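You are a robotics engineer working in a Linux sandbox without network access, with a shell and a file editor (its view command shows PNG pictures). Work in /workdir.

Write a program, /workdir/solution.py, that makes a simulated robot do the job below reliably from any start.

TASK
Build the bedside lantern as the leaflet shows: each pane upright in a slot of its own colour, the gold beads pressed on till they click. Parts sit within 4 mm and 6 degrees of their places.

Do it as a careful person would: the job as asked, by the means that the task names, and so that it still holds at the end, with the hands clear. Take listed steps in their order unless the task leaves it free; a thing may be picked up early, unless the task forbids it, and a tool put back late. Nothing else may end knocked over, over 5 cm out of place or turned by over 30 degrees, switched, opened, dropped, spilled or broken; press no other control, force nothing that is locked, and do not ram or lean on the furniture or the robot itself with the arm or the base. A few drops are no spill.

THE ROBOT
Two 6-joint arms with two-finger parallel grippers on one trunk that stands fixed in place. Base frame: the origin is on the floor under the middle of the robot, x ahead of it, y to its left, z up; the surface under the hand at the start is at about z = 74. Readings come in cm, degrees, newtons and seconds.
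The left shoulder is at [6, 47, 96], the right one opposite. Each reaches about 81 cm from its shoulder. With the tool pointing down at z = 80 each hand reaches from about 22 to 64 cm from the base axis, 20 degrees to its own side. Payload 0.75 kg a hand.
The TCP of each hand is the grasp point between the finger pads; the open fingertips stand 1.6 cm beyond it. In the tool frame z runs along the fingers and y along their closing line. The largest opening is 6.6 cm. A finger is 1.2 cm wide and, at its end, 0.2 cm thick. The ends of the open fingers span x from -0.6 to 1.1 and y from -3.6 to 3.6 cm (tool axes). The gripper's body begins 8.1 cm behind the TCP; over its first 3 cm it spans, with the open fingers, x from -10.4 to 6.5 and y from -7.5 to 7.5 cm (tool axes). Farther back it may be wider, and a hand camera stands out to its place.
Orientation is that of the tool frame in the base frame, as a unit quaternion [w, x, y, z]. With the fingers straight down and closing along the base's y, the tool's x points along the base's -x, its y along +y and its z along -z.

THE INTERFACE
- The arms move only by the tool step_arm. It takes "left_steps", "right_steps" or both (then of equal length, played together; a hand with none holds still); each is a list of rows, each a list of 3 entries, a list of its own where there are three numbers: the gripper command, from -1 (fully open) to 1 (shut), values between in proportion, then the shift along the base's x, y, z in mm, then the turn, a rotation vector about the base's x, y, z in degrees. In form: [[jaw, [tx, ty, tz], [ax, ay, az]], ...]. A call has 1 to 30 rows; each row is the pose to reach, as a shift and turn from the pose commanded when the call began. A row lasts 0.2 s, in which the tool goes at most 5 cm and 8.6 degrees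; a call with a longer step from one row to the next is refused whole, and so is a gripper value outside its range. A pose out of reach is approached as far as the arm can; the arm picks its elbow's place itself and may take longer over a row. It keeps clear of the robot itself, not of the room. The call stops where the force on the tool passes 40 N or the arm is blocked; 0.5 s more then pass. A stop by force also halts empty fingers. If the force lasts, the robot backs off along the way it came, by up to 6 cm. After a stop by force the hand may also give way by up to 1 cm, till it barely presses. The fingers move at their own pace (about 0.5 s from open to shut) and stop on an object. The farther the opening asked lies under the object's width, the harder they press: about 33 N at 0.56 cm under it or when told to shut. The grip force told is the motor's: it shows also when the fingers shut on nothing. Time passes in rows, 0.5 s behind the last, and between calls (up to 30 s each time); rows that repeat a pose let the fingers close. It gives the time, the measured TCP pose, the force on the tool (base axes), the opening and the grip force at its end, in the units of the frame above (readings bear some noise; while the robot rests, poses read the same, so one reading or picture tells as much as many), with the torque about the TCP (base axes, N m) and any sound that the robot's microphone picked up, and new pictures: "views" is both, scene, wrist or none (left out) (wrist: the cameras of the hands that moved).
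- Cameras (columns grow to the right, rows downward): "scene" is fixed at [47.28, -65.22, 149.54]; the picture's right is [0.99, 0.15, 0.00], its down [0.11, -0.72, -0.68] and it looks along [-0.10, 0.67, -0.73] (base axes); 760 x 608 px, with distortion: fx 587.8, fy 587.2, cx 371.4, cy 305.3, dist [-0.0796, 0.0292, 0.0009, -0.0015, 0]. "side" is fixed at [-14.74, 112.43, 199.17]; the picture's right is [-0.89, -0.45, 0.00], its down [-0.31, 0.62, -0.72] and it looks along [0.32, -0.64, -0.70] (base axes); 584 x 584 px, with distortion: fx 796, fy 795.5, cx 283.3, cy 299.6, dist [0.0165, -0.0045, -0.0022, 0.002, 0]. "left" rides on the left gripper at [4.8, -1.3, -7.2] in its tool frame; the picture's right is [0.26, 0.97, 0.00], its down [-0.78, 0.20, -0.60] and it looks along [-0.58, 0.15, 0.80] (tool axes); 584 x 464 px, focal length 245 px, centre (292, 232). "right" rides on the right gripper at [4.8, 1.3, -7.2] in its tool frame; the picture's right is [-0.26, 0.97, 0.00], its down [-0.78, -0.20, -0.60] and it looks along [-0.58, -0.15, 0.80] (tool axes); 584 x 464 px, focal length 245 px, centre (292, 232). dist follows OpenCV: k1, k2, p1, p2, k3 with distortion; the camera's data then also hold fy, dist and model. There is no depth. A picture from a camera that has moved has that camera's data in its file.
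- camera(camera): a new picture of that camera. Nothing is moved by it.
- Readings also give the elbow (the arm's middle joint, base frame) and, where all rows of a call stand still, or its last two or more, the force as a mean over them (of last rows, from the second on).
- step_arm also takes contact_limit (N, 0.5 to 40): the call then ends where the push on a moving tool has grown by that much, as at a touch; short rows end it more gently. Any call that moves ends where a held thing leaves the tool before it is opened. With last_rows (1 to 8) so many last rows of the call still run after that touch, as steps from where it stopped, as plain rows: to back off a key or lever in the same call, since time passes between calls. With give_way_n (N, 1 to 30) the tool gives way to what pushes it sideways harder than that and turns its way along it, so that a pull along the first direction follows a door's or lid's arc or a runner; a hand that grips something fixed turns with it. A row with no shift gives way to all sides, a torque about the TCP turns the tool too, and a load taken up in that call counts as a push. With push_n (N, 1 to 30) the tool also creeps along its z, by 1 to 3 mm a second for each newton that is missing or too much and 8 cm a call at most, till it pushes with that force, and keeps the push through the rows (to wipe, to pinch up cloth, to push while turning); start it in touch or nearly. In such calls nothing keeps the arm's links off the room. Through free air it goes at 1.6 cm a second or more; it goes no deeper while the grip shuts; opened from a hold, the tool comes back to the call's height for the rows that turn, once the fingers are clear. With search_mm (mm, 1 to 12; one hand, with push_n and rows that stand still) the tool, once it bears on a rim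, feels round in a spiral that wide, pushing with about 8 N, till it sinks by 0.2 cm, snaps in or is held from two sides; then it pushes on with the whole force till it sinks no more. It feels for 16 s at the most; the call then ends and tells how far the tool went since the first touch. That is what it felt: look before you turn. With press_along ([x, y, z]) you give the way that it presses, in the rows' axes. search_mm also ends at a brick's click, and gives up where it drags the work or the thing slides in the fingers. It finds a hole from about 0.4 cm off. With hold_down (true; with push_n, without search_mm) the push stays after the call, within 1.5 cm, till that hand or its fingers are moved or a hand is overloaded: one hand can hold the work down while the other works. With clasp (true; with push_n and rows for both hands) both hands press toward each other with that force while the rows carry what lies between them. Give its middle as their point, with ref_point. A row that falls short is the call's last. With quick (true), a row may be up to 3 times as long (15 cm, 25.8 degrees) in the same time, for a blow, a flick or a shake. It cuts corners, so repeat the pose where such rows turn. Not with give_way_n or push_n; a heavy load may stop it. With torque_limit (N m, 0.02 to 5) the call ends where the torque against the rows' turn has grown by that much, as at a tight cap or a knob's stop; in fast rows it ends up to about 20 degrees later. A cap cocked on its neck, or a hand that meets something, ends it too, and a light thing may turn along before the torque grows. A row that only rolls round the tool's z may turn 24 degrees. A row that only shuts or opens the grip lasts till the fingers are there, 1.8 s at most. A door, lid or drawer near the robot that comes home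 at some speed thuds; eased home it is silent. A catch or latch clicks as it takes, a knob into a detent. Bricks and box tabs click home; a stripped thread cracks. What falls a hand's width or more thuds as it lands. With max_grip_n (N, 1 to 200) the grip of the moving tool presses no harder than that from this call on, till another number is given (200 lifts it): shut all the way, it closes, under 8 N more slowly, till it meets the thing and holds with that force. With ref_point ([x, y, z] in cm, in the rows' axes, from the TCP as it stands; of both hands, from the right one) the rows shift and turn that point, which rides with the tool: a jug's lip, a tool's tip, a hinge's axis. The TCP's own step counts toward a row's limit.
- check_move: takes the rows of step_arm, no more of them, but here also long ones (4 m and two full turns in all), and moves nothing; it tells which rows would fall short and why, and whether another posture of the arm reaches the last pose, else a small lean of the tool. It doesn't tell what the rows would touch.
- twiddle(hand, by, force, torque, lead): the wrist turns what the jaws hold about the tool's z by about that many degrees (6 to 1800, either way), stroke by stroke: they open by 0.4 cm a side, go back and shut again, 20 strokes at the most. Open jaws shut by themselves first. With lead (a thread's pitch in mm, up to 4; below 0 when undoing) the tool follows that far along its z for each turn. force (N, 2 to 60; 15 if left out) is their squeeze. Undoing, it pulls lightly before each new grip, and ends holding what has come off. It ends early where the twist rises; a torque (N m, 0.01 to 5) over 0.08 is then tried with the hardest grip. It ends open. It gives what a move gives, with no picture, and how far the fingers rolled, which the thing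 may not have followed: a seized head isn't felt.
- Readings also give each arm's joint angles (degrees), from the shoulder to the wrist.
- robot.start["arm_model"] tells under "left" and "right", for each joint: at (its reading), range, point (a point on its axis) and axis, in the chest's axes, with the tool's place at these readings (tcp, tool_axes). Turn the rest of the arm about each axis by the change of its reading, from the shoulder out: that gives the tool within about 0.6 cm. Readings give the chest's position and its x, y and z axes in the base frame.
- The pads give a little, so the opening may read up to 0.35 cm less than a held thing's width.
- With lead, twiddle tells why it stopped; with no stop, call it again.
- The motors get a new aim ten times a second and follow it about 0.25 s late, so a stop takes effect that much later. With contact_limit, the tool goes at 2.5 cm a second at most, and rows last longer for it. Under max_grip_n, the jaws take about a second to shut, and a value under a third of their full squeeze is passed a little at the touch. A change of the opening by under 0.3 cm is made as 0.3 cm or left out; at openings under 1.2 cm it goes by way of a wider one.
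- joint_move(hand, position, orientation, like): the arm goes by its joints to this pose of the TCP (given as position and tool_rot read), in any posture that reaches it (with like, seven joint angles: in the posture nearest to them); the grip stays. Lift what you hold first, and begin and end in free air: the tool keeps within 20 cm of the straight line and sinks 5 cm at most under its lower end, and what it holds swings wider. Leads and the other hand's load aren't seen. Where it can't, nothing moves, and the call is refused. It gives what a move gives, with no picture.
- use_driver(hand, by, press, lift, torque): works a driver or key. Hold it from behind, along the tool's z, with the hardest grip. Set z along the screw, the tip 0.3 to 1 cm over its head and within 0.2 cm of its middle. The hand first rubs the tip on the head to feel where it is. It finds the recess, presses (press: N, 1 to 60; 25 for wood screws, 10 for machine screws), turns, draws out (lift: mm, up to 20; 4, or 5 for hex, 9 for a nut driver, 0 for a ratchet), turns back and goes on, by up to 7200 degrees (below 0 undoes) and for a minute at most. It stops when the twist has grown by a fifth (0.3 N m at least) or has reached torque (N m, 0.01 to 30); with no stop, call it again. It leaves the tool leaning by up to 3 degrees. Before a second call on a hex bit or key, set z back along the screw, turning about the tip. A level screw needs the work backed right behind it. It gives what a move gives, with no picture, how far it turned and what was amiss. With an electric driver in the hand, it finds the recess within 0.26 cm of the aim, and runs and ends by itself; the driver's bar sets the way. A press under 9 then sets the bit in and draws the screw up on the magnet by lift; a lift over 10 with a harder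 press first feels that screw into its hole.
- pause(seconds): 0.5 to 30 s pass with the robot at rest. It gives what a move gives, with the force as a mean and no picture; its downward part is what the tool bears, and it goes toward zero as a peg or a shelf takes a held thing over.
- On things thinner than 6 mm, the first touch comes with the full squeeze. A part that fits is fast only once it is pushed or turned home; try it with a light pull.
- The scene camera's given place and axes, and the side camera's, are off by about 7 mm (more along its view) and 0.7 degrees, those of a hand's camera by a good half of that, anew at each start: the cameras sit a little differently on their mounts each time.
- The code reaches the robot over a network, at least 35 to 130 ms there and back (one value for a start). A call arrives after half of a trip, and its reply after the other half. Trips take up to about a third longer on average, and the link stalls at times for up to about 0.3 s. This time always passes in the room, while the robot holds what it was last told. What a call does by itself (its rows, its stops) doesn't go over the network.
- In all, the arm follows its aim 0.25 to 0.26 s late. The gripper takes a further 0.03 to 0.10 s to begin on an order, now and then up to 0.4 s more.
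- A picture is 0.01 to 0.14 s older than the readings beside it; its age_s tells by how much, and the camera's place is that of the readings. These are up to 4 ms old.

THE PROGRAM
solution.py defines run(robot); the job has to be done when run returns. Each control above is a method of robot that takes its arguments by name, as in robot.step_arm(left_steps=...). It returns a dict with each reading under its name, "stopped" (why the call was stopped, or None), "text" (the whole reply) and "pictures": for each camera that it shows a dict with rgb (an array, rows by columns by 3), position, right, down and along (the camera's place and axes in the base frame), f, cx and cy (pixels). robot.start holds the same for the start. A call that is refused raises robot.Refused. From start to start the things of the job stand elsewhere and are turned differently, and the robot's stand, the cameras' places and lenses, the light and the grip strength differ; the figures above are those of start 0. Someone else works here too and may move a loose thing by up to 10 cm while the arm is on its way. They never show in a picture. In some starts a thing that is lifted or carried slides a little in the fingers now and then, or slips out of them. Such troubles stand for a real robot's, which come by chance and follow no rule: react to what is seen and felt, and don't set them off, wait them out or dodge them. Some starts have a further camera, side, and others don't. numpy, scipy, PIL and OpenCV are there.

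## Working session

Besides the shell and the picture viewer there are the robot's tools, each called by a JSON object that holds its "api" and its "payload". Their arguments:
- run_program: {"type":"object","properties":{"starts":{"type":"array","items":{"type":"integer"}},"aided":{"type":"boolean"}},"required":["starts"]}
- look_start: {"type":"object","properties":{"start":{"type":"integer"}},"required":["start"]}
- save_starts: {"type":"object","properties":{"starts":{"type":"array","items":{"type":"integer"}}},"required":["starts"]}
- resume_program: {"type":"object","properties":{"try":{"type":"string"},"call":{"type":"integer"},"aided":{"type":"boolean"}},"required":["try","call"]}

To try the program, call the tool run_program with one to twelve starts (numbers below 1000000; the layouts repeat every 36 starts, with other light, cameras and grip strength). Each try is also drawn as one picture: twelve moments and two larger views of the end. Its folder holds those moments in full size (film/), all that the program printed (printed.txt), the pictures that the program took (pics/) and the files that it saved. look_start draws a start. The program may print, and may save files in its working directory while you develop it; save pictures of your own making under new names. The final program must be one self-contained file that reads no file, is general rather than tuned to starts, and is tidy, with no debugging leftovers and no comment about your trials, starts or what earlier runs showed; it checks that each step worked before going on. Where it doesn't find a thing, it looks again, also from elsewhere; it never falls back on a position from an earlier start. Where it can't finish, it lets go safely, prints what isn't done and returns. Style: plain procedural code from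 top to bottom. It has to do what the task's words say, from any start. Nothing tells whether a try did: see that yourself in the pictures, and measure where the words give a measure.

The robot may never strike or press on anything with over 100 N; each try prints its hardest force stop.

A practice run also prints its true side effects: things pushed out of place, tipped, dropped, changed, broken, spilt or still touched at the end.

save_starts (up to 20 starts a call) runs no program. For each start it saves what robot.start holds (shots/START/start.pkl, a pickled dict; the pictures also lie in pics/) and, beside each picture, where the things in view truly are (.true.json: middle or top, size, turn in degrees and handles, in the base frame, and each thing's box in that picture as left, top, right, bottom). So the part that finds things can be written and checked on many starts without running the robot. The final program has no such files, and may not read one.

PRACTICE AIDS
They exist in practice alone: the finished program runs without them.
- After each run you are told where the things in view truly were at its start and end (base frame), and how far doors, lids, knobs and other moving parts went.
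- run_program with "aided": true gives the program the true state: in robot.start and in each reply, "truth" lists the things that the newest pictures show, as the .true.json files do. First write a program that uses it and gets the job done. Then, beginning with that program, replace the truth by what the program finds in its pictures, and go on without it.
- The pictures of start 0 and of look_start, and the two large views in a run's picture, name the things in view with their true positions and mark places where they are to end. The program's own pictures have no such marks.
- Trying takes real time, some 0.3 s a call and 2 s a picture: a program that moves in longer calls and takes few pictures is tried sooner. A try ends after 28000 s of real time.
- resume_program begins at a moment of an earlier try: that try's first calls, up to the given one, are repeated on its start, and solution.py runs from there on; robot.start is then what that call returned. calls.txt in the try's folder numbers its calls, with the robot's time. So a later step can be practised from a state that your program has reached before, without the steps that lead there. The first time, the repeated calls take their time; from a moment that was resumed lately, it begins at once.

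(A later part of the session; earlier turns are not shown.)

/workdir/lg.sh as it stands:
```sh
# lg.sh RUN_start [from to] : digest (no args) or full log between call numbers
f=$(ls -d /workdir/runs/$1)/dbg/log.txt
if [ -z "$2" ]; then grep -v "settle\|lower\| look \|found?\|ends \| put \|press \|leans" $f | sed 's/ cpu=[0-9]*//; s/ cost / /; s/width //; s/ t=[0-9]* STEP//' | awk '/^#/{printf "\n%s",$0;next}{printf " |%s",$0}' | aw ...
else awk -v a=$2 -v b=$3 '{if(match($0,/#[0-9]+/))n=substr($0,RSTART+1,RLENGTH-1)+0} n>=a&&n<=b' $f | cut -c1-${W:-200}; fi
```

```bash
cd /workdir && cat src/k_job.py src/j_skills.py
```

```text
# ---------------------------------------------------------------- the job

STEPS = [[("candle", RING)], [(colour + " pane", slot) for colour, slot in zip(SIDE_COLOURS, SLOTS)],
         [("post", socket) for socket in SOCKETS], [("roof", TOP)], [("bead", pin) for pin in PINS]]


def is_done(world, kind, place):
    frame = world["frames"].get(occupant(world, place), {})
    return frame.get("kind") == kind and frame["fast"]


def open_tasks(world):
    """What is left of the first incomplete step."""
    return next(filter(None, ([task for task in step if not is_done(world, *task)] for step in STEPS)), [])


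def loose_parts(world, kind):
    finished = [occupant(world, place) for step in STEPS for part, place in step if is_done(world, part, place)]
    return [name for name in things(world, kind) if name not in finished]


def start_costs(world, maps, name):
    """The costs of the grips on a part where it is, with what has been learnt from failed tries."""
    frame = world["frames"][name]
    return grip_costs(world, maps, frame["kind"], placed(world, name)) + frame["shunned"]


def ordered(world, tasks):
    """The tasks in an order in which no part blocks the way to a later one, found by taking the finished step apart."""
    parts = {kind: loose_parts(world, kind) for kind, _ in tasks}
    starts = {kind: np.min([start_costs(world, height_maps(world, [name]), name) for name in names], axis=0)
              for kind, names in parts.items() if names}
    earlier, later = [task for task in tasks if task[0] in starts], []

    def cost(k):
        kind, place = earlier[k]
        built = [(KINDS[part]["shape"], seat_pose(world, other)) for part, other in earlier if other is not place]
        maps = height_maps(world, sum(parts.values(), []), built)
        spares = [other for _, other in later if kind != "bead"]
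        return next_leg(world, maps, kind, starts[kind], seat_costs(world, maps, kind, place), spares)[0]

    while earlier:
        later.insert(0, earlier.pop(min(range(len(earlier)), key=cost)))
    return later


def best_leg(world, kind, place):
    """The first leg of the cheapest way for any loose part of the kind: (cost, hand, grip, spare place, part)."""
    legs = [(np.inf, None, None, None, None)]
    for detours in (False, True):
        for name in loose_parts(world, kind) if legs[0][0] > 4 else []:
            if occupant(world, place) not in (None, name):
                continue
            maps = height_maps(world, [name])
            start, finish = start_costs(world, maps, name), seat_costs(world, maps, kind, place)
            spares = spare_places(world, maps, kind) if detours else []
            legs.append((*next_leg(world, maps, kind, start, finish, spares), name))
        legs.sort(key=lambda leg: leg[0])
    return legs[0]


def salvage_leg(world):
    """A leg that takes a fallen pane or post toward a stand, if there is one."""
    for name in fallen(world):
        kind, maps = world["frames"][name]["kind"], height_maps(world, [name])
        finish = np.min([seat_costs(world, maps, kind, stand) for stand in STANDS[kind.split()[-1]]], axis=0)
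        leg = next_leg(world, maps, kind, start_costs(world, maps, name), finish, spare_places(world, maps, kind), direct=False)
        if np.isfinite(leg[0]):
            return *leg, name
    return None


def rescue_leg(world):
    """A leg that takes away a bead which the finished lantern would shield from the hands, if there is one."""
    lantern = [(LANTERN, placed(world, "plinth"))]
    taller = [name for name in things(world) if name != "board" and not name.startswith("bead")]
    for name in loose_parts(world, "bead") if occupant(world, TOP) is None else []:
        later = grip_costs(world, height_maps(world, taller + [name], lantern), "bead", placed(world, name))
        if later.min() > 2.5:
            maps, bare = height_maps(world, [name], lantern), height_maps(world, taller)
            start = start_costs(world, height_maps(world, [name]), name)
            finish = np.min([seat_costs(world, bare, "bead", pin) for pin in PINS], axis=0)
            leg = next_leg(world, maps, "bead", start, finish, spare_places(world, maps, "bead"), direct=False)
            DEBUG("rescue", name, later.min(), start.min(), leg[0])
            if start.min() < later.min() - 1 and np.isfinite(leg[0]):
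                return *leg, name
    return None


def is_flawed(world, name):
    """Whether a part in the lantern is a bead that has not clicked or a pane that leans too far to stay up."""
    frame = world["frames"][name]
    if frame["kind"] == "bead":
        return frame["parent"] == "plinth" and not frame["clicked"]
    return name in slotted_panes(world) and abs(lean_of(world, name)) > 1.7


def mend_a_part(world):
    """Mends a flawed part if there is one within reach; returns whether there was."""
    for name in [name for name in things(world) if is_flawed(world, name)]:
        frame = world["frames"][name]
        frame["mendings"] += 1
        if frame["kind"] != "bead":
            if frame["mendings"] <= 25 and occupant(world, TOP) is None and right_pane(world, name):
                return True
        elif frame["mendings"] <= 3:
            costs = start_costs(world, height_maps(world, [name]), name)
            cost, hand, grip, _ = next_leg(world, None, "bead", costs, costs, [])
            if cost < 12:
                DEBUG("plan", name, cost, hand, grip, frame["seat"])
                press_again(world, hand, name, grip)
                return True
    return False


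def worst_pin(world, plinth):
    """The cost of the pin that will be hardest to reach if the plinth stands like this."""
    maps = height_maps(world, things(world), [(KINDS["roof"]["shape"], plinth @ TOP["pose"])])
    return max(grip_costs(world, maps, "bead", plinth @ pin["pose"]).min() for pin in PINS)


def dragged(plinth, grip, by):
    """The plinth's pose after a socket has been drawn along: it swivels in the fingers and trails behind."""
    socket = apply(plinth, grip["point"] * (1, 1, 0))
    lever = socket - plinth[:3, 3]
    return shift(socket + by) @ turn("z", np.degrees(np.cross(lever, by)[..., 2] / (lever @ lever + 41))) @ shift(-socket) @ plinth


def draw_plinth_nearer(world):
    """Slides and turns the still bare plinth a little if otherwise a pin would be out of reach; returns whether it did."""
    plinth, frame = placed(world, "plinth"), world["frames"]["plinth"]
    if len(riders(world, "plinth")) > 1 or frame["mendings"] >= 3 or worst_pin(world, plinth) < 3.5 + frame["mendings"]:
        return False
    frame["mendings"] += 1
    costs, maps = start_costs(world, height_maps(world), "plinth"), height_maps(world)
    rim, options = skin(lathe([(9.75, 0.3), (9.75, 0.4)], 6), 0.5), []
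    for k in np.flatnonzero(np.isfinite(costs.min(0))):
        for by in apply(turn("z", np.arange(100, 261, 20)), [(1.5, 0, 0), (3, 0, 0), (4, 0, 0)]).reshape(-1, 3):
            way = dragged(plinth, GRIPS["plinth"][k], np.outer([0.3, 0.5, 0.7, 1], by))
            swept, total = apply(way, rim), untwist(world["dragged"] @ inverse(plinth) @ way[-1])
            is_beyond = np.max(apply(inverse(plinth), swept) @ SIDES[:, :3, 0].T, axis=-1) > 8.9
            if np.all(intrusion(maps, FINGERTIP, swept[is_beyond]) < 0) and np.linalg.norm(total[:3]) < 4 and abs(total[5]) < 20:
                cost = max(worst_pin(world, T) for T in way[-2:]) + 0.1 * costs[:, k].min()
                options.append((cost, HANDS[costs[:, k].argmin()], GRIPS["plinth"][k], way[-1]))
    cost, hand, grip, goal = min(options, key=lambda option: option[0], default=(np.inf, None, None, None))
    DEBUG("drag", worst_pin(world, plinth), cost)
    if cost >= worst_pin(world, plinth):
        return False
    drag_plinth(world, hand, grip, goal)
    return True


def unload(world, hand):
    """Puts the held part where it is bound for or, if its grip does not allow that, in a spare place."""
    arm, maps = world[hand], height_maps(world)
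    kind = world["frames"][arm["holds"]]["kind"]

    def cost(place):
        return load_stances(world, maps, hand, place)[0].min() + place["toll"]

    for place, final in [arm["goal"]] + [(place, False) for place in sorted(spare_places(world, maps, kind), key=cost)]:
        failures = sum(np.allclose(place["pose"], T) for T in arm["tried"])
        if failures < 3 and occupant(world, place) is None and np.isfinite(cost(place)):
            arm["tried"].append(place["pose"])
            return put(world, hand, place, final)
    raise RuntimeError(f"there is nowhere to put the {kind}")


def shun(world, hand, name, grip):
    """Makes a grip dearer for the next plan, and like grips a little, in case it fails."""
    frame = world["frames"][name]
    same = np.array([other is grip for other in GRIPS[frame["kind"]]])
    frame["shunned"] = frame["shunned"] + np.outer(np.array(HANDS) == hand, 0.5 + same)


def advance(world):
    """Moves one part by one leg of its way; returns whether there was a way."""
    for name in things(world, "pane") if occupant(world, TOP) is None else []:
        add_doubt(world, name, spread(0, (0, 1.0, 0)) * (world["frames"][name]["seat"] is not None))
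    look(world, "scene")
    search(world)
    for hand in HANDS:
        if world[hand]["holds"]:
            unload(world, hand)
            return True
    inspect_fallen(world)
    inspect_beads(world)
    inspect_panes(world)
    search(world)
    if draw_plinth_nearer(world) or mend_a_part(world):
        return True
    leg, tasks = salvage_leg(world) or rescue_leg(world), open_tasks(world)
    if {id(place) for _, place in tasks} != {id(place) for kind, place in world["order"] if not is_done(world, kind, place)}:
        world["order"] = ordered(world, tasks)
    for kind, place in world["order"] if leg is None else []:
        if not is_done(world, kind, place):
            leg = best_leg(world, kind, place)
            if np.isfinite(leg[0]):
                break
    if leg is None or not np.isfinite(leg[0]):
        return False
    cost, hand, grip, spare, name = leg
    world[hand]["goal"] = (spare, False) if spare else (place, True)
    DEBUG("plan", name, cost, hand, grip, world[hand]["goal"][0])
    shun(world, hand, name, grip)
    take(world, hand, name, grip)
    unload(world, hand)
    return True


def back_off(world):
    """After trouble: notes what has left the fingers and takes the hands straight up until they are clear."""
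    for hand in HANDS:
        if world[hand]["holds"] and world[hand]["gap"] < max(world[hand]["grip"]["width"] - 0.6, 0.15):
            lose(world, world[hand]["holds"])
        if world[hand]["holds"] is None and world[hand]["jaw"] == 1 and world[hand]["gap"] > 0.15:
            set_fingers(world, hand, min(world[hand]["gap"] + 1.6, WIDEST))
        depth = intrusion(height_maps(world), TRAVEL, loaded_points(world, hand, world[hand]["joints"])).max()
        if depth > 0.3:
            glide(world, hand, shift(min(depth + 0.5, 6) * UP) @ placed(world, hand))


def abandon(world, hand):
    """Gets rid of a load at the end: in a spare place if it can, else on whatever is under it."""
    name = world[hand]["holds"]
    world[hand]["tried"] = [world[hand]["goal"][0]["pose"]] * 3
    attempt(world, unload, hand)
    if world[hand]["holds"]:
        depth = intrusion(height_maps(world), BARE, loaded_points(world, hand, world[hand]["joints"])).max()
        attempt(world, glide, hand, shift(min(depth + 0.2, 0) * UP) @ placed(world, hand))
        set_fingers(world, hand, world[hand]["grip"]["opening"])
        lose(world, name)
        back_off(world)


def attempt(world, action, *arguments):
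    """Runs an action and returns its result; after trouble, reports it and returns None."""
    try:
        return action(world, *arguments)
    except (RuntimeError, ValueError, world["robot"].Refused) as trouble:
        print(f"Trouble: {trouble}.")
        return None


def start_afresh(world):
    """When no way is left: forgets what has failed, and surveys the kit again."""
    world["order"] = []
    for frame in world["frames"].values():
        frame.update(searches=0, inspections=0, shunned=0)
    survey(world)


def build(world):
    """Goes on leg by leg, and after trouble afresh from what is seen, until nothing more can be done."""
    troubles = dead_ends = 0
    for _ in range(160):
        DEBUG("step", *(open_tasks(world) or [("check", None)])[0])
        moved = attempt(world, advance)
        troubles, dead_ends = troubles + (moved is None), dead_ends + (moved is False)
        if moved is None:
            attempt(world, back_off)
        if troubles > 20 or dead_ends > 2 or moved is False and not open_tasks(world):
            break
        if moved is False:
            attempt(world, start_afresh)
    for hand in HANDS:
        if world[hand]["holds"]:
            attempt(world, abandon, hand)
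        attempt(world, park, hand)


def run(robot):
    world = new_world(robot)
    DEBUG("world", world)
    if attempt(world, find_board):
        attempt(world, survey)
        build(world)
    left_over = [kind for step in STEPS for kind, place in step
                 if not is_done(world, kind, place) or is_flawed(world, occupant(world, place))]
    print("Not done: " + ", ".join(left_over) + "." if left_over else "The lantern is built.")
    DEBUG("end")


# ---------------------------------------------------------------- taking and placing

HOVER = 0.5
RELEASE = {"pane": 0.4, "bead": 0.6}  # lowering ends this high: a pane lands more squarely by itself, a bead has to be pressed


def clear_the_line(world, hand, line):
    """Parks the other hand if it stands in the way of these tool poses; returns the points that this arm sweeps."""
    swept, other = loaded_points(world, hand, joints_for(world, hand, line), WIDEST), OTHER[hand]
    if clearance(swept, loaded_points(world, other, world[other]["joints"])).min() < 3.7:
        park(world, other)
    return swept


def note_touch(world):
    """After a touch on the lantern, its panes have to be seen anew."""
    for name in slotted_panes(world):
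        world["frames"][name].update(checked=False, inspections=0)


def lose(world, name):
    """Notes that a thing is no longer in the hand, and the seat into which it may have dropped."""
    below = [place for place in holes(world, world["frames"][name]["kind"])
             if np.linalg.norm((seat_pose(world, place) - placed(world, name))[:2, 3]) < 2]
    set_frame(world, name, "board", relative(world, name, "board"), np.zeros(6), known=False, seat=(below + [None])[0])
    note_touch(world)
    for hand in HANDS:
        if world[hand]["holds"] == name:
            world[hand]["holds"] = None


def check_grip(world, hand):
    name, width = world[hand]["holds"], world[hand]["grip"]["width"]
    if not max(width - 0.6, 0.15) < world[hand]["gap"] < width + 0.5:
        lose(world, name)
        raise RuntimeError(f"the {world['frames'][name]['kind']} is not in the fingers")


def grasp(world, hand, name, grip):
    """Comes down on a part and grips it; returns how far the hand must rise before it can travel."""
    kind, start = world["frames"][name]["kind"], placed(world, name)
    cost, rise = stances(world, height_maps(world, [name]), hand, kind, start, grip["tools"], grip["opening"])
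    tool, rise = grip["tools"][cost.argmin()], max(rise[cost.argmin()], 5.0)
    line = shift(np.linspace(0, rise, 4)[:, None] * UP) @ start @ tool
    clear_the_line(world, hand, line)
    set_fingers(world, hand, grip["opening"])
    travel(world, hand, joints_for(world, hand, line[-1]))
    world["begun"] = True
    for height, leeway, tries in ((4.0, 0.3, 0), (1.6, 0.1, 1), (0.0, 0.1, 3)):
        glide(world, hand, shift(height * UP) @ placed(world, name) @ tool)
        allow_slip(world, name, leeway)
        fit = look(world, hand, [name]).get(name)
        if poor(fit) or name in missing(world):
            refute(world, name)
            raise RuntimeError(f"the {kind} is not where it was")
        change = untwist(inverse(start) @ placed(world, name))
        if np.linalg.norm(change[:3]) > 0.8 or np.linalg.norm(change[3:]) > 15:
            raise RuntimeError(f"the {kind} lies otherwise than it seemed")
        goal = shift(height * UP) @ placed(world, name) @ tool
        if height == 0 and (placed(world, hand) - goal)[2, 3] > 0.55:
            raise RuntimeError(f"the fingers met something beside the {kind}")
        settle(world, hand, goal, apply(inverse(tool), grip["point"]), 0.12, tries)
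    set_fingers(world, hand, 0)
    pads = placed(world, hand) @ shift(apply(inverse(tool), grip["point"]))
    ideal = placed(world, hand) @ inverse(tool)
    askew = untwist(inverse(pads) @ placed(world, name) @ inverse(ideal) @ pads) * (1, 0, 1, 0, 1, 0)
    held = inverse(placed(world, hand)) @ pads @ twist(askew) @ inverse(pads) @ ideal
    set_frame(world, name, hand, held, spread(0.04, 0.5), seat=None, fast=False, clicked=False)
    world[hand].update(holds=name, grip=grip, tried=[])
    check_grip(world, hand)
    return rise


def bind(world, hand, place):
    """Notes that the held part belongs in the place where it is, turned as it is."""
    name = world[hand]["holds"]
    yaw = heading((inverse(seat_pose(world, place)) @ placed(world, name))[:3, 0])
    world[hand].update(place=place, turn=turn("z", yaw - wrap(yaw, kind_of(world, name)["period"])))


def pull_out(world, hand, height):
    """Rights a part that is held in its seat, where it would wedge if it leant, and raises it slowly."""
    glide(world, hand, tool_at(world, hand, 0.1), 0.3)
    glide(world, hand, tool_at(world, hand, height), 0.3)


def take(world, hand, name, grip):
    """Grips a part and lifts it clear, making sure that the plinth does not come up with it."""
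    place = world["frames"][name]["seat"]
    rise = grasp(world, hand, name, grip)
    if place and place["depth"]:
        bind(world, hand, place)
        pull_out(world, hand, place["depth"] + 0.3)
        if place["parent"] == "plinth" and amiss(look(world, hand).get("plinth"), 40):
            glide(world, hand, tool_at(world, hand, 0.1), 0.3)
            let_go(world, hand, rise, [hand], False, 0.3)
            raise RuntimeError("the part sticks in the plinth")
        rise -= place["depth"] + 0.3
    glide(world, hand, shift(rise * UP) @ placed(world, hand))
    see_load(world, hand, 0.25)


def see_load(world, hand, slip):
    """Checks that the part is still held and measures how it sits in the fingers."""
    check_grip(world, hand)
    allow_slip(world, world[hand]["holds"], slip)
    look(world, hand)


def foot(world, hand):
    """The foot of the held part, in the hand's frame."""
    return relative(world, world[hand]["holds"], hand)[:3, 3]


def tool_at(world, hand, height):
    """The tool's pose when the held part is this high over the place that it is bound for."""
    arm = world[hand]
    return shift(height * UP) @ seat_pose(world, arm["place"]) @ arm["turn"] @ relative(world, hand, arm["holds"])


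def check_course(world, hand, planned):
    """Raises if the held part or its place has shifted so far that the way must be planned anew."""
    change = untwist(inverse(planned) @ tool_at(world, hand, 0))
    if "plinth" in lost(world) or np.linalg.norm(change[:3]) > 1.2 or np.linalg.norm(change[3:]) > 8:
        raise RuntimeError("the part or its place has shifted")


def post_watcher(world, hand, swept):
    """Takes the other hand's camera to where it sees the held part go into its seat, across the fingers' plane."""
    name, place = world[hand]["holds"], world[hand]["place"]
    hover = tool_at(world, hand, place["depth"] + HOVER)
    heights = place["depth"] + HOVER + np.linspace(0, 2 * middle_of(world, name)[2], 5)
    points = seat_pose(world, place)[:3, 3] + np.outer(heights, UP)
    wish = (heading(hover[:3, 1]) + np.array([0, 180]), 30, 17, 0)
    return go_and_see(world, OTHER[hand], points[1], wish, points, other_bodies(world, name) + [(GRIPPER_SHAPE, hover)], swept)


def aim(world, hand, cameras, planned):
    """Brings the held part's foot over the mouth of its seat, looking and correcting by turns."""
    place = world[hand]["place"]
    height = place["depth"] + HOVER
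    glide(world, hand, tool_at(world, hand, height))
    for _ in range(3):
        settle(world, hand, tool_at(world, hand, height), foot(world, hand), place["slack"])
        check_grip(world, hand)
        allow_slip(world, world[hand]["holds"], 0.02)
        for camera in cameras:
            look(world, camera)
        check_course(world, hand, planned)
        if settle(world, hand, tool_at(world, hand, height), foot(world, hand), place["slack"], 0) < 1.3 * place["slack"]:
            break


def lower(world, hand, end):
    """Lowers the part in short steps until its foot is this high over its seat or it stalls; returns whether it is in."""
    point, stalls = foot(world, hand), 0

    def foot_height():
        return (apply(placed(world, hand), point) - apply(tool_at(world, hand, 0), point))[2]

    height = foot_height()
    while height > end + 0.1 and stalls < 2:
        glide(world, hand, tool_at(world, hand, max(height - 0.35, end)), 0.3)
        stalls, height = stalls + (height - foot_height() < 0.1), foot_height()
        DEBUG("lower", hand, height, stalls)
    return height < end + 0.4


def press(world, hand):
    """Presses straight down, harder and harder, until a click is heard, and eases off."""
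    glide(world, hand, tool_at(world, hand, 0.1), 0.3)
    start, per_newton, force = solve_joints(world[hand]["command"]), bearing(world, hand, foot(world, hand)), 0
    while not world["frames"][world[hand]["holds"]]["clicked"] and force < 30:
        force += 3
        play(world, hand, start + np.outer(force - np.array([2, 1, 0, 0]), per_newton))
        DEBUG("press", hand, force, apply(placed(world, hand), foot(world, hand)) - apply(tool_at(world, hand, 0), foot(world, hand)))
    play(world, hand, start + np.outer(np.arange(force, -2, -1), per_newton))


def let_go(world, hand, rise, cameras, fast, plinth_slip=0.05):
    """Opens the fingers, takes the hand up, and checks that the part has stayed."""
    arm = world[hand]
    name, place = arm["holds"], arm["place"]
    set_fingers(world, hand, arm["grip"]["opening"])
    arm["holds"] = None
    set_frame(world, name, place["parent"], place["pose"] @ arm["turn"], spread((0.05, 0.08, 0.07), (1.0, 2.5, 0.5)),
              seat=place, fast=fast, shunned=0)
    allow_slip(world, "plinth", plinth_slip)
    if place["parent"] == "plinth":
        note_touch(world)
    glide(world, hand, shift(max(rise - place["depth"], 4) * UP) @ placed(world, hand))
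    fits = [look(world, camera, [name]).get(name) for camera in cameras]
    DEBUG("put", name, place)
    if not any(map(good, fits)) and any(map(poor, fits)):
        refute(world, name)
        raise RuntimeError(f"the {world['frames'][name]['kind']} did not stay in its place")


def put(world, hand, place, final):
    """Carries the held part to a place, lowers it in under the eyes of both hands' cameras and lets go."""
    name = world[hand]["holds"]
    kind, depth = world["frames"][name]["kind"], place["depth"]
    cost, rise, turns = load_stances(world, height_maps(world), hand, place)
    world[hand].update(place=place, turn=turns[cost.argmin()])
    rise, entry = rise[cost.argmin()], seat_entry(world, place)
    line = shift(np.linspace(0, 1, 4)[:, None] * (entry + rise * UP)) @ tool_at(world, hand, 0)
    swept = clear_the_line(world, hand, line)
    travel(world, hand, joints_for(world, hand, line[-1]))
    cameras = [hand, OTHER[hand]] if depth and post_watcher(world, hand, swept) else [hand]
    allow_slip(world, "plinth", 0.1)
    see_load(world, hand, 0.25)
    look(world, cameras[-1])
    check_course(world, hand, line[0])
    glide(world, hand, shift(0.4 * entry) @ tool_at(world, hand, depth + HOVER + 0.8))
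    for _ in range(4):
        aim(world, hand, cameras, line[0])
        if lower(world, hand, RELEASE.get(kind.split()[-1], -0.07) if depth else -0.07):
            if kind == "bead" and final:
                press(world, hand)
            return let_go(world, hand, rise, cameras, final)
        print(f"The {kind} met the rim; aiming again.")
        allow_slip(world, name, 0.15)
        allow_slip(world, "plinth", 0.05)
    glide(world, hand, shift(entry) @ tool_at(world, hand, rise))
    world["frames"][name]["evidence"] = 0
    raise RuntimeError(f"the {kind} does not go in")


def press_again(world, hand, name, grip):
    """Takes hold of a bead on its pin and presses it once more."""
    place = world["frames"][name]["seat"]
    rise = grasp(world, hand, name, grip)
    bind(world, hand, place)
    try:
        press(world, hand)
    finally:
        let_go(world, hand, rise, [hand], True)


def right_pane(world, name):
    """Stands a tipped pane up by sliding its top along under the fingertips; returns whether they can reach it."""
    frame, maps, (tools, costs) = world["frames"][name], height_maps(world, [name]), TOUCHES
    upright, askew = seat_pose(world, frame["seat"]), shift(overhang(world, name), 0) @ tools
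    rated = np.array([[stances(world, maps, hand, frame["kind"], upright, T, 0) for T in (tools, askew)] for hand in HANDS])
    costs = costs + rated[:, :, 0].mean(1)
    arm, k = np.unravel_index(costs.argmin(), costs.shape)
    DEBUG("stroke", name, costs.min(), HANDS[arm], tools[k, :3, 2], lean_of(world, name))
    if np.isinf(costs.min()):
        return False
    hand, rise = HANDS[arm], max(rated[arm, :, 1, k].max(), 5.0)

    def tool(height):
        return seat_pose(world, frame["seat"]) @ shift(overhang(world, name), 0, height) @ tools[k]

    def see_lean(expected):
        set_frame(world, name, "plinth", frame["seat"]["pose"] @ turn("y", expected), spread(0.06, (0.5, 1.5, 0.5)))
        note_touch(world)
        look(world, hand)
        DEBUG("lean", name, lean_of(world, name), apply(placed(world, hand), TIP) - apply(tool(0), TIP))

    clear_the_line(world, hand, tool(np.linspace(0, rise, 4)))
    set_fingers(world, hand, 0)
    travel(world, hand, joints_for(world, hand, tool(rise)))
    for height in (3.0, 0.6):
        glide(world, hand, tool(height))
        see_lean(lean_of(world, name))
    settle(world, hand, tool(0.6), TIP, 0.1)
    glide(world, hand, tool(-0.2), 0.3)
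    see_lean(lean_of(world, name))
    for _ in range(3):
        if abs(lean_of(world, name)) > 0.5 and (apply(placed(world, hand), TIP) - apply(tool(0), TIP))[2] > -0.35:
            creep(world, hand, -overhang(world, name) * upright[:3, 0], 10, 4)
            see_lean(0)
    creep(world, hand, 0.5 * UP, 90)
    see_lean(lean_of(world, name))
    glide(world, hand, tool(rise))
    note_touch(world)
    return True


def drag_plinth(world, hand, grip, goal):
    """Slides the plinth over the board to a pose, holding it by a socket."""
    start, rise = placed(world, "plinth"), grasp(world, hand, "plinth", grip)
    try:
        glide(world, hand, goal @ inverse(start) @ placed(world, hand), 0.4)
    finally:
        world[hand].update(place=seat("board", relative(world, "plinth", "board")), turn=np.eye(4))
        let_go(world, hand, rise, [hand], False, 0.4)
    world["dragged"] = world["dragged"] @ inverse(start) @ placed(world, "plinth")
```

```bash
cd /workdir && W=170 sh lg.sh 054_start107 1090 1301 | grep -v "settle" | head -120; cat vl.py | head -60; cat mv.py
```

```text
   #1090 step_arm: heard: snap
   #1090 press 9 at [ 0.05 -0.01  0.04] F [-0.7  1.1 12.6]
  #1094 look right n12 mean 0.57 LOW post 3 0.23/28 LOW post 5 0.15/33
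  #1095 look left  n10 mean 0.59 LOW post 4 0.31/28
 put bead 4 [ 0.03  0.03  0.03  0.2  -0.    0.  ] plinth [ -4.19  -8.31   0.     0.03  -0.03 -18.77]
#1095 t=1671 cpu=92 STEP bead pin1
   leans t=1671  -0.3/?  0.2/?  0.1/?  0.2/? -0.0/? -0.3/?
  #1096 look scene n11 mean 0.61 LOW post 1 0.36/18
 plan bead 1 cost 5.95 right width 1.75 tilt 105 -> pin3
    ends bead 1 right [ 0.52  0.65 29.    0.67] 4.9
  #1100 look right n6 mean 0.56 LOW plinth 0.38/38 LOW pane 4 0.34/16
    ends bead 1 right [ 0.61  0.76 31.    0.67] 5.8
  #1102 look right n5 mean 0.49 LOW plinth 0.21/25 LOW post 5 0.01/18
    ends bead 1 right [ 0.67  0.77 33.    0.65] 6.3
  #1105 look right n5 mean 0.49 LOW plinth 0.26/13
    ends bead 1 right [ 0.67  0.79 34.    0.6 ] 6.3
  #1108 look right n8 mean 0.59 bead 1 0.62/93 d[ 0.04  0.1  -0.02] sd 0.06
    ends bead 1 right [ 0.68  0.8  35.    0.61] 6.4
  #1114 look right n7 mean 0.67 bead 1 0.67/74 d[0.11 0.02 0.08] sd 0.07 LOW pane 5 0.30/33
  #1115 look left  n13 mean 0.58 bead 1 0.61/18 d[-0.13 -0.01 -0.08] sd 0.04
    ends bead 1 right [ 0.68  0.74 36.    0.58] 6.4
  #1118 look right n8 mean 0.66 bead 1 0.61/73 d[0.02 0.01 0.06] sd 0.04 LOW pane 3 0.37/82
  #1119 look left  n13 mean 0.55 bead 1 0.48/22 d[-0.03 -0.   -0.02] sd 0.03
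   #1120 lower 2.15 stalls 0 F [-2.5 -2.9  4. ]
   #1121 lower 1.90 stalls 0 F [-0.3 -0.7  2.3]
   #1122 lower 1.58 stalls 0 F [0.  0.2 1.3]
   #1123 lower 1.44 stalls 0 F [-2.  -3.2  3.3]
   #1124 lower 1.24 stalls 0 F [0.8 1.1 0.7]
   #1125 lower 0.95 stalls 0 F [-1.2 -0.5  2.9]
   #1126 lower 0.82 stalls 0 F [-2.2 -3.5  3.5]
   #1127 lower 0.72 stalls 0 F [-0.8  0.5  2.3]
   #1128 lower 0.54 stalls 0 F [-1.1 -0.5  0.7]
   #1130 press 3 at [0.04 0.04 0.21] F [-2.2 -2.4  6.2]
   #1131 press 6 at [0.05 0.07 0.19] F [-1.8 -2.   8.5]
   #1132 press 9 at [0.08 0.13 0.2 ] F [-1.7  0.2 10.7]
   #1133 press 12 at [0.09 0.11 0.17] F [ 0.3  0.3 11.4]
   #1134 press 15 at [0.1  0.1  0.16] F [-1.  -1.8 15.4]
   #1135 step_arm: heard: snap
   #1135 press 18 at [0.09 0.09 0.04] F [-1.4  1.5 18.3]
  #1139 look right n5 mean 0.58
  #1140 look left  n13 mean 0.54
 put bead 1 [ 0.02  0.02 -0.01 -0.17  0.03 -0.03] plinth [ -4.23  -8.23  -0.01   0.1   -0.02 -19.57]
#1140 t=1742 cpu=95 STEP bead pin1
   leans t=1742  -0.3/?  0.2/?  1.6/?  0.0/? -0.1/? -0.3/?
  #1141 look scene n12 mean 0.60
 plan bead 3 cost 7.02 left width 2.37 tilt -117 -> spare[-18.  15.   1.]
  #1145 look left  n3 mean 0.48 LOW plinth 0.17/50
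  #1147 look left  n3 mean 0.42
  #1149 look left  n2 mean 0.67
  #1152 look left  n4 mean 0.57 bead 3 0.77/54 d[ 0.13  0.17 -0.13] sd 0.07
  #1154 look left  n4 mean 0.48 bead 3 0.77/51 d[-0.06 -0.    0.04] sd 0.39 LOW plinth 0.32/37
  #1155 look left  n4 mean 0.44 bead 3 0.78/51 d[ 0.    0.01 -0.01] sd 0.39 LOW plinth 0.29/37
  #1158 look left  n3 mean 0.58 bead 3 0.79/51 d[ 0.    0.   -0.03] sd 0.39
   #1159 lower 0.24 stalls 0 F [-6.9  6.8  0.4]
   #1160 lower 0.13 stalls 0 F [ 1.1 -1.2 -0.3]
   #1161 lower -0.00 stalls 0 F [ 4.4 -3.6 -0.1]
  #1164 look left  n3 mean 0.47
 put bead 3 [ 0.08 -0.24 -0.02  0.33  2.7   0.01] plinth [ -4.22  -8.25  -0.01   0.1   -0.02 -19.6 ]
#1164 t=1770 cpu=96 STEP bead pin1
   leans t=1770  -0.3/?  0.2/?  1.6/?  0.0/? -0.1/? -0.3/?
  #1165 look scene n15 mean 0.55
 plan bead 3 cost 0.69 right width 1.75 tilt 52 -> pin1
  #1172 look right n2 mean 0.62
  #1174 look right n2 mean 0.65
  #1176 look right n2 mean 0.63
  #1180 look right n2 mean 0.59 bead 3 0.59/54 d[ 0.02 -0.03  0.18] sd 0.11
  #1185 look right n5 mean 0.59 bead 3 0.72/55 d[-0.1   0.01 -0.01] sd 0.08
  #1186 TIPPED pane 0 left camera [26. 47. 72.] [0.   0.01 0.5 ]
  #1186 look left  n14 mean 0.50 bead 3 0.55/15 d[ 0.08  0.01 -0.  ] sd 0.05 LOW bead 0 0.33/13 LOW bead 1 0.37/17
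  #1189 look right n6 mean 0.61 bead 3 0.63/55 d[-0.01 -0.03  0.02] sd 0.05 LOW roof 0.36/128
  #1190 look left  n14 mean 0.53 bead 3 0.66/19 d[-0. -0.  0.] sd 0.04 LOW bead 0 0.26/18
   #1191 lower 1.41 stalls 0 F [-0.5 -0.8  1.5]
   #1192 lower 0.85 stalls 0 F [-0.7 -1.   1.8]
   #1193 lower 0.45 stalls 0 F [-1.7 -1.9  0.8]
   #1195 press 3 at [0.06 0.03 0.15] F [1.5 2.2 7.2]
   #1196 press 6 at [0.06 0.01 0.11] F [ 2.9  4.3 10. ]
   #1197 step_arm: heard: snap
   #1197 press 9 at [0.07 0.01 0.04] F [-0.9 -1.2 13.8]
  #1201 look right n5 mean 0.66
  #1202 look left  n14 mean 0.58 LOW bead 0 0.30/17 LOW bead 1 0.36/17
 put bead 3 [ 0.03 -0.    0.04 -0.23 -0.98 -0.01] plinth [ -4.3   -8.27  -0.     0.1    0.1  -19.46]
#1202 t=1830 cpu=98 STEP bead pin2
   leans t=1830  -0.3/?  5.3/?  0.5/? -0.0/? -0.2/? -0.4/?
  #1203 look scene n12 mean 0.51 LOW pane 3 0.25/23
 plan bead 2 cost 9.47 right width 1.75 tilt -120 -> spare[-18. -25.   1.]
  #1208 look right n7 mean 0.54 LOW post 5 0.32/87
  #1210 look right n5 mean 0.54 LOW post 5 0.33/63
  #1212 look right n5 mean 0.54 LOW plinth 0.38/146
  #1217 look right n7 mean 0.56 bead 2 0.51/38 d[-0.01  0.02 -0.14] sd 0.03
  #1220 look right n5 mean 0.52 bead 2 0.58/35 d[-0.02 -0.   -0.08] sd 0.10 LOW post 5 0.29/23
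  #1221 look right n5 mean 0.53 bead 2 0.63/38 d[ 0.01  0.01 -0.09] sd 0.08 LOW post 5 0.30/20
  #1224 look right n4 mean 0.56 bead 2 0.67/35 d[ 0.02 -0.01 -0.01] sd 0.07 LOW plinth 0.37/53
   #1225 lower 0.23 stalls 0 F [-0.8 -0.4  0.8]
   #1226 lower -0.10 stalls 0 F [-0.7 -0.3  2.2]
  #1229 look right n5 mean 0.54 LOW post 5 0.27/26
 put bead 2 [ 0.04 -0.12 -0.09  0.46  2.35  0.01] plinth [ -4.27  -8.29   0.     0.09   0.07 -19.41]
#1229 t=1870 cpu=99 STEP bead pin2
   leans t=1870  -0.2/?  5.4/?  0.5/? -0.0/? -0.1/? -0.1/?
  #1230 look scene n16 mean 0.55 LOW pane 3 0.27/23
 plan bead 2 cost 0.86 right width 1.75 tilt 60 -> pin2
  #1235 look right n3 mean 0.59
  #1237 look right n3 mean 0.66
  #1239 look right n2 mean 0.59
  #1244 look right n4 mean 0.61 bead 2 0.65/37 d[-0.   -0.01 -0.09] sd 0.05
  #1247 TIPPED pane 3 right camera [ 42.  56. 111.] [0.74 0.07 0.01]
  #1247 look right n14 mean 0.64 bead 2 0.57/39 d[ 0.2  -0.07 -0.05] sd 0.10
  #1248 look left  n13 mean 0.57 bead 2 0.56/23 d[-0.27  0.03  0.02] sd 0.05 LOW post 1 0.09/24
  #1251 look right n14 mean 0.61 bead 2 0.45/42 d[0.04 0.01 0.  ] sd 0.05
  #1252 look left  n14 mean 0.57 bead 2 0.56/22 d[-0.06  0.01  0.01] sd 0.04 LOW post 1 0.01/23
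   #1253 lower 1.85 stalls 0 F [0.1 0.2 1.8]
   #1254 lower 1.33 stalls 0 F [-0.1  0.1  2.1]
   #1255 lower 0.80 stalls 0 F [0.7 1.4 2. ]
   #1256 lower 0.65 stalls 0 F [-0.1  0.   3. ]
   #1258 press 3 at [0.05 0.09 0.15] F [-0.5  1.1  5.5]
   #1259 press 6 at [0.04 0.06 0.12] F [ 0.5  1.2 10. ]
   #1260 press 9 at [0.05 0.05 0.08] F [ 0.6 -0.3 11.9]
   #1261 press 12 at [0.06 0.05 0.07] F [-0.2 -0.5 15.4]
   #1262 press 15 at [0.07 0.04 0.07] F [ 2.   3.7 18.7]
   #1263 press 18 at [0.07 0.05 0.07] F [ 1.   2.8 20. ]
   #1264 press 21 at [0.05 0.03 0.07] F [-1.7 -0.8 21.8]
# python3 vl.py RUN CALL... : replays study() on these looks and draws overlays (option -z name: zoom on thing; -n no overlay)
from lib import *
import lib
exec(open('hooks.py').read().split('def DEBUG')[0],lib.__dict__); lib._D['dry']=True
def load_look(run,c):
    d=sorted(glob.glob(f'/workdir/runs/{run}*'))[0]
    s,pic,cam,unsure=pickle.load(open(f'{d}/dbg/look{c:04d}.pkl','rb')); w=lib._unsnap(s)
    num=lambda x:int(os.path.basename(x).split('_')[0])
    pics=sorted([x for x in glob.glob(f'{d}/pics/*.png') if num(x)>0],key=num)
    L=[int(l.split()[0]) for l in open(f'{d}/calls.txt') if l.split()[-1]=='camera']; f=[pics[L.index(c)-len(L)]]; assert cam.split()[0] in f[0]
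    pic=dict(pic,rgb=cv2.imread(f[0])[...,::-1]); v=prepare(pic); v['camera']=cam
    return w,v,unsure
if __name__=='__main__':
    a=sys.argv[1:]; z=None; sc=1.0
    if '-z' in a: i=a.index('-z'); z=a[i+1]; del a[i:i+2]
    if '-s' in a: i=a.index('-s'); sc=float(a[i+1]); del a[i:i+2]
    plain='-n' in a; a=[x for x in a if x!='-n']
    ims=[]
    for c in a[1:]:
        plain=c.endswith('n'); c=c.rstrip('n'); w,v,unsure=load_look(a[0],int(c)); f=study(w,v,unsure); print(c,v['camera'],fs(f))
        k=3 if z else sc
        im=overlay(w,v,k,['board'][:0] or None) if not plain else None
        if plain:
            im=cv2.resize(np.clip(255*(v['rgb']/255)**.8,0,255).astype(np.uint8)[...,::-1],None,fx=k,fy=k,interpolation=cv2.INTER_CUBIC)
            if v['camera'][0] in 'lr': im=im[::-1,::-1].copy()
        if z:
            p=project(v,placed(w,v['camera']),apply(placed(w,z),middle_of(w,z)))[0]*k
            if v['camera'][0] in 'lr': p=np.array(im.shape[1::-1])-p
            R=int(300*sc); im=np.pad(im,((2*R,2*R),(2*R,2*R),(0,0))); x,y=(np.clip(p,-R,np.array(im.shape[1::-1])-3*R)+2*R).astype(int); im=im[y-R:y+R,x-R:x+R].copy()
        cv2.putText(im,c,(4,16),0,.6,(255,255,255),2); ims.append(im)
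    grid(ims,min(len(ims),2 if ims[0].shape[1]>500 else 3))
from lib import *
m=pickle.load(open(glob.glob(f'runs/{sys.argv[1]}/dbg/moves.pkl')[0],'rb'))
for x in m:
    if int(sys.argv[2])<=x[0]<=int(sys.argv[3]): print(x[0],x[1][0],len(x[2]),'q',x[3].round(0),'lead',(x[2][-1]-x[3]).round(1),'tcp',(chain(x[3])[6][:3,3]+SHOULDER[x[1]]),'F',x[4].round(0),x[5])
```

```bash
cd /workdir && ls runs/054_start107 runs/054_start107/film; cat runs/054_start107/printed.txt; W=170 sh lg.sh 054_start107 0 116 | grep -v "settle" | head -70
```

```text
runs/054_start107:
calls.txt
dbg
film
film.png
pics
printed.txt
solution.py

runs/054_start107/film:
00_0s.png
01_91s.png
02_184s.png
03_396s.png
04_612s.png
05_834s.png
06_1053s.png
07_1274s.png
08_1474s.png
09_1672s.png
10_1831s.png
11_1982s.png
Not done: orange pane, blue pane.
END t=1982 cpu=102 calls=1301
    found? candle scene 0.42 0.24/21 [ 51.2  -46.98  78.  ]
    found? candle scene 0.45 0.32/35 [ 51.58 -43.68  78.  ]
    found? candle scene 0.46 0.30/28 [ 51.46 -38.04  78.  ]
    found? candle scene 0.46 0.09/18 [ 51.74 -33.11  78.01]
    found? candle scene 0.60 0.72/52 [ 71.91 -25.61  78.  ]
  #6 look scene n13 mean 0.64
  #7 look scene n14 mean 0.65
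  #8 look side  n14 mean 0.62
  #10 look left  n8 mean 0.67
  #12 look left  n7 mean 0.67 LOW pane 0 0.34/54
  #14 look left  n8 mean 0.65
    found? plinth left  0.50 0.60/185 [61.36 -6.67 76.74]
  #16 look left  n12 mean 0.64
  #19 look left  n9 mean 0.64
  #21 look left  n12 mean 0.70
  #23 look left  n5 mean 0.65
  #25 look left  n10 mean 0.67
    found? roof right 0.61 0.67/159 [ 63.4  -45.32  77.43]
    found? bead 0 right 0.86 0.72/26 [ 46.57 -10.36  75.5 ]
    found? bead 1 right 0.86 0.77/18 [ 62.49 -30.78  75.49]
    found? bead 2 right 0.88 0.71/14 [ 56.23 -27.84  75.47]
  #29 look right n10 mean 0.62
  #31 look right n10 mean 0.57 LOW plinth 0.13/13 LOW post 2 0.38/48
    ends bead 2 right [-0.65  0.82 14.    0.75] -1.5
    ends bead 1 right [-0.68  0.81 13.    0.71] -1.5
  #33 look right n14 mean 0.64
  #35 look right n13 mean 0.62
    ends bead 0 right [ 0.48  0.43 10.    0.73] 0.5
  #37 look right n13 mean 0.64
    found? bead 3 right 0.79 0.72/27 [49.68  8.   75.49]
  #39 look right n12 mean 0.69
    ends bead 3 right [-0.6   0.01 14.    0.64] 0.6
  #41 look right n12 mean 0.68
    ends bead 3 right [-0.81  0.01 21.    0.63] 2.1
  #43 look right n8 mean 0.65
#45 t=104 cpu=6 STEP candle ring
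    found? bead 4 scene 0.71 0.60/18 [42.82 30.75 75.49]
  #46 look scene n20 mean 0.64
  #47 look scene n21 mean 0.64
  #48 look side  n21 mean 0.63
    ends bead 3 right [-0.63  0.   17.    0.67] 2.9
    found? bead 5 right 0.36 0.81/4 [45.23 23.8  75.49]
  #50 look right n9 mean 0.68
    ends bead 0 right [ 0.55  0.82 21.    0.67] 2.1
  #52 look right n8 mean 0.68
    ends bead 2 right [-0.63  0.01 13.    0.74] 2.1
    found? bead 5 right 0.32 0.29/29 [ 48.38 -21.23  75.46]
  #54 look right n14 mean 0.69
  #58 look left  n13 mean 0.73
    ends bead 2 left  [-0.51  0.04 17.    0.56] 2.5
    ends bead 3 left  [-0.46  0.01 22.    0.56] 3.4
  #60 look left  n15 mean 0.68
  #62 look left  n14 mean 0.59
    ends bead 2 left  [-0.75  0.   11.    0.69] 3.2
    ends bead 0 left  [-0.52  0.   14.    0.52] 2.5
    found? bead 5 left  0.83 0.73/31 [44.77 23.95 75.5 ]
  #66 look left  n15 mean 0.67
 inspect bead 1 right
    ends bead 1 right [ 0.85  0.83 25.    0.64] 5.6
  #70 look right n14 mean 0.69
 inspect bead 4 left
    ends bead 5 left  [ 0.65  0.82 22.    0.66] 2.3
    ends bead 4 left  [-0.71  0.   22.    0.55] 1.3
  #72 look left  n7 mean 0.71
 inspect bead 4 right
    ends bead 4 right [-0.58  0.08 12.    0.63] 1.6
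  #74 look right n8 mean 0.62 LOW pane 4 0.21/21
 drag inf 1.6893356024799442
    ends bead 5 right [-0.72  0.01 17.    0.71] 3.3
    found? plinth right 0.59 0.59/237 [ 58.01 -13.74  74.6 ]
```

```bash
cd /workdir && export OMP_NUM_THREADS=1 OPENBLAS_NUM_THREADS=1 && cat ls1.py && python3 ls1.py 054_start107 1090 1300 | cut -c1-220
```

```text
# python3 ls1.py RUN from to : lean scores of all slotted panes for each look
from vl import *
run,a,b=sys.argv[1],int(sys.argv[2]),int(sys.argv[3])
for f in sorted(glob.glob(f'runs/{run}/dbg/look*.pkl')):
    c=int(f[-8:-4])
    if not a<=c<=b: continue
    w,v,u=load_look(run,c); study(w,v,u); out=[]
    for sl in SLOTS:
        n=[n for n in slotted_panes(w) if np.allclose(w['frames'][n]['seat']['pose'],sl['pose'])]
        if not n: out.append('.'); continue
        m=remember(w); sc,ct=np.transpose([lean_score(w,v,n[0],l) for l in(-4.8,0,4.8)]); restore(w,m)
        out.append('%2d %2d %2d/%-3d'%(*(sc*100).clip(0,99),ct.min()) if ct.min()>=8 else ' '*12)
    print(c,v['camera'][0],'|'.join(out))
1094 r             |            |            |            |15 84  3/8  |            
1095 l             |            |            |            |            |            
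1096 s             |            |            |            |            |            
1100 r             |            |            |            |            |            
1102 r             |            |            |            |            |            
1105 r             |            |            |            |            |            
1108 r             |            |            |            |            |            
1114 r             |            |            |            | 0 12 23/13 |            
1115 l             |            | 0 93 13/59 | 4 75 12/39 |            |            
1118 r             |            |            | 0 41  3/61 | 2 58  7/53 |            
1119 l             |            | 0 93 13/59 | 3 73 13/38 |            |            
1139 r             |            |            |            |            |            
1140 l             |            | 0 95 17/60 | 2 72  9/41 |            |            
1141 s             |            |            |            |            |            
1145 l             |            |            |            |            |            
1147 l             |            |            |            |            |            
1149 l             |            |            |            |            |            
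1152 l             |            |            |            |            |            
1154 l             |            |            |            |            |            
1155 l             |            |            |            |            |            
1158 l             |            |            |            |            |            
1164 l             |            |            |            |            |            
1165 s             |            |            |            |            |            
1172 r             |            |            |            |            |            
1174 r             |            |            |            |            |            
1176 r             |            |            |            |            |            
1180 r             |            |            |            |            |            
1185 r             |            |            |            |            |            
1186 l             | 0  1 49/26 | 6 89  9/10 |            |            |            
1189 r             |            |            |            |            |            
1190 l             | 0  1 49/26 | 8 90  9/10 |            |            |            
1201 r             |            |            |            |            |            
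1202 l             | 0  1 49/26 | 8 88  8/10 |            |            |            
1203 s             |            |            |            |            |            
1208 r             |            |            |            |            |            
1210 r             |            |            |            |            |            
1212 r             |            |            |            |            |            
1217 r             |            |            |            |            |            
1220 r             |            |            |            |            |            
1221 r             |            |            |            |            |            
1224 r             |            |            |            |            |            
1229 r             |            |            |            |            |            
1230 s             |            |            |            |            |            
1235 r             |            |            |            |            |            
1237 r             |            |            |            |            |            
1239 r             |            |            |            |            |            
1244 r             |            |            |            |            |            
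1247 r             |            | 4 54  2/30 |73  7  0/42 |            |            
1248 l             |            |            |            |            |            
1251 r             |            | 3 62  7/40 |75  3  0/59 |            |            
1252 l             |            |            |            |            |            
1272 r             |            | 3 57  2/26 |68  3  0/38 |            |            
1273 l             |            |            |            |            |            
1274 s             |            |            |            |            |            
1278 r             |            |            |61 49  6/14 |            |            
1280 r             |            |            |57 26  4/30 |            |            
1282 r             |            |            |58 19  4/44 |            |            
1296 r             |            |            |64 26  4/18 |            |            
1297 s             |            |            |            |            |            
```

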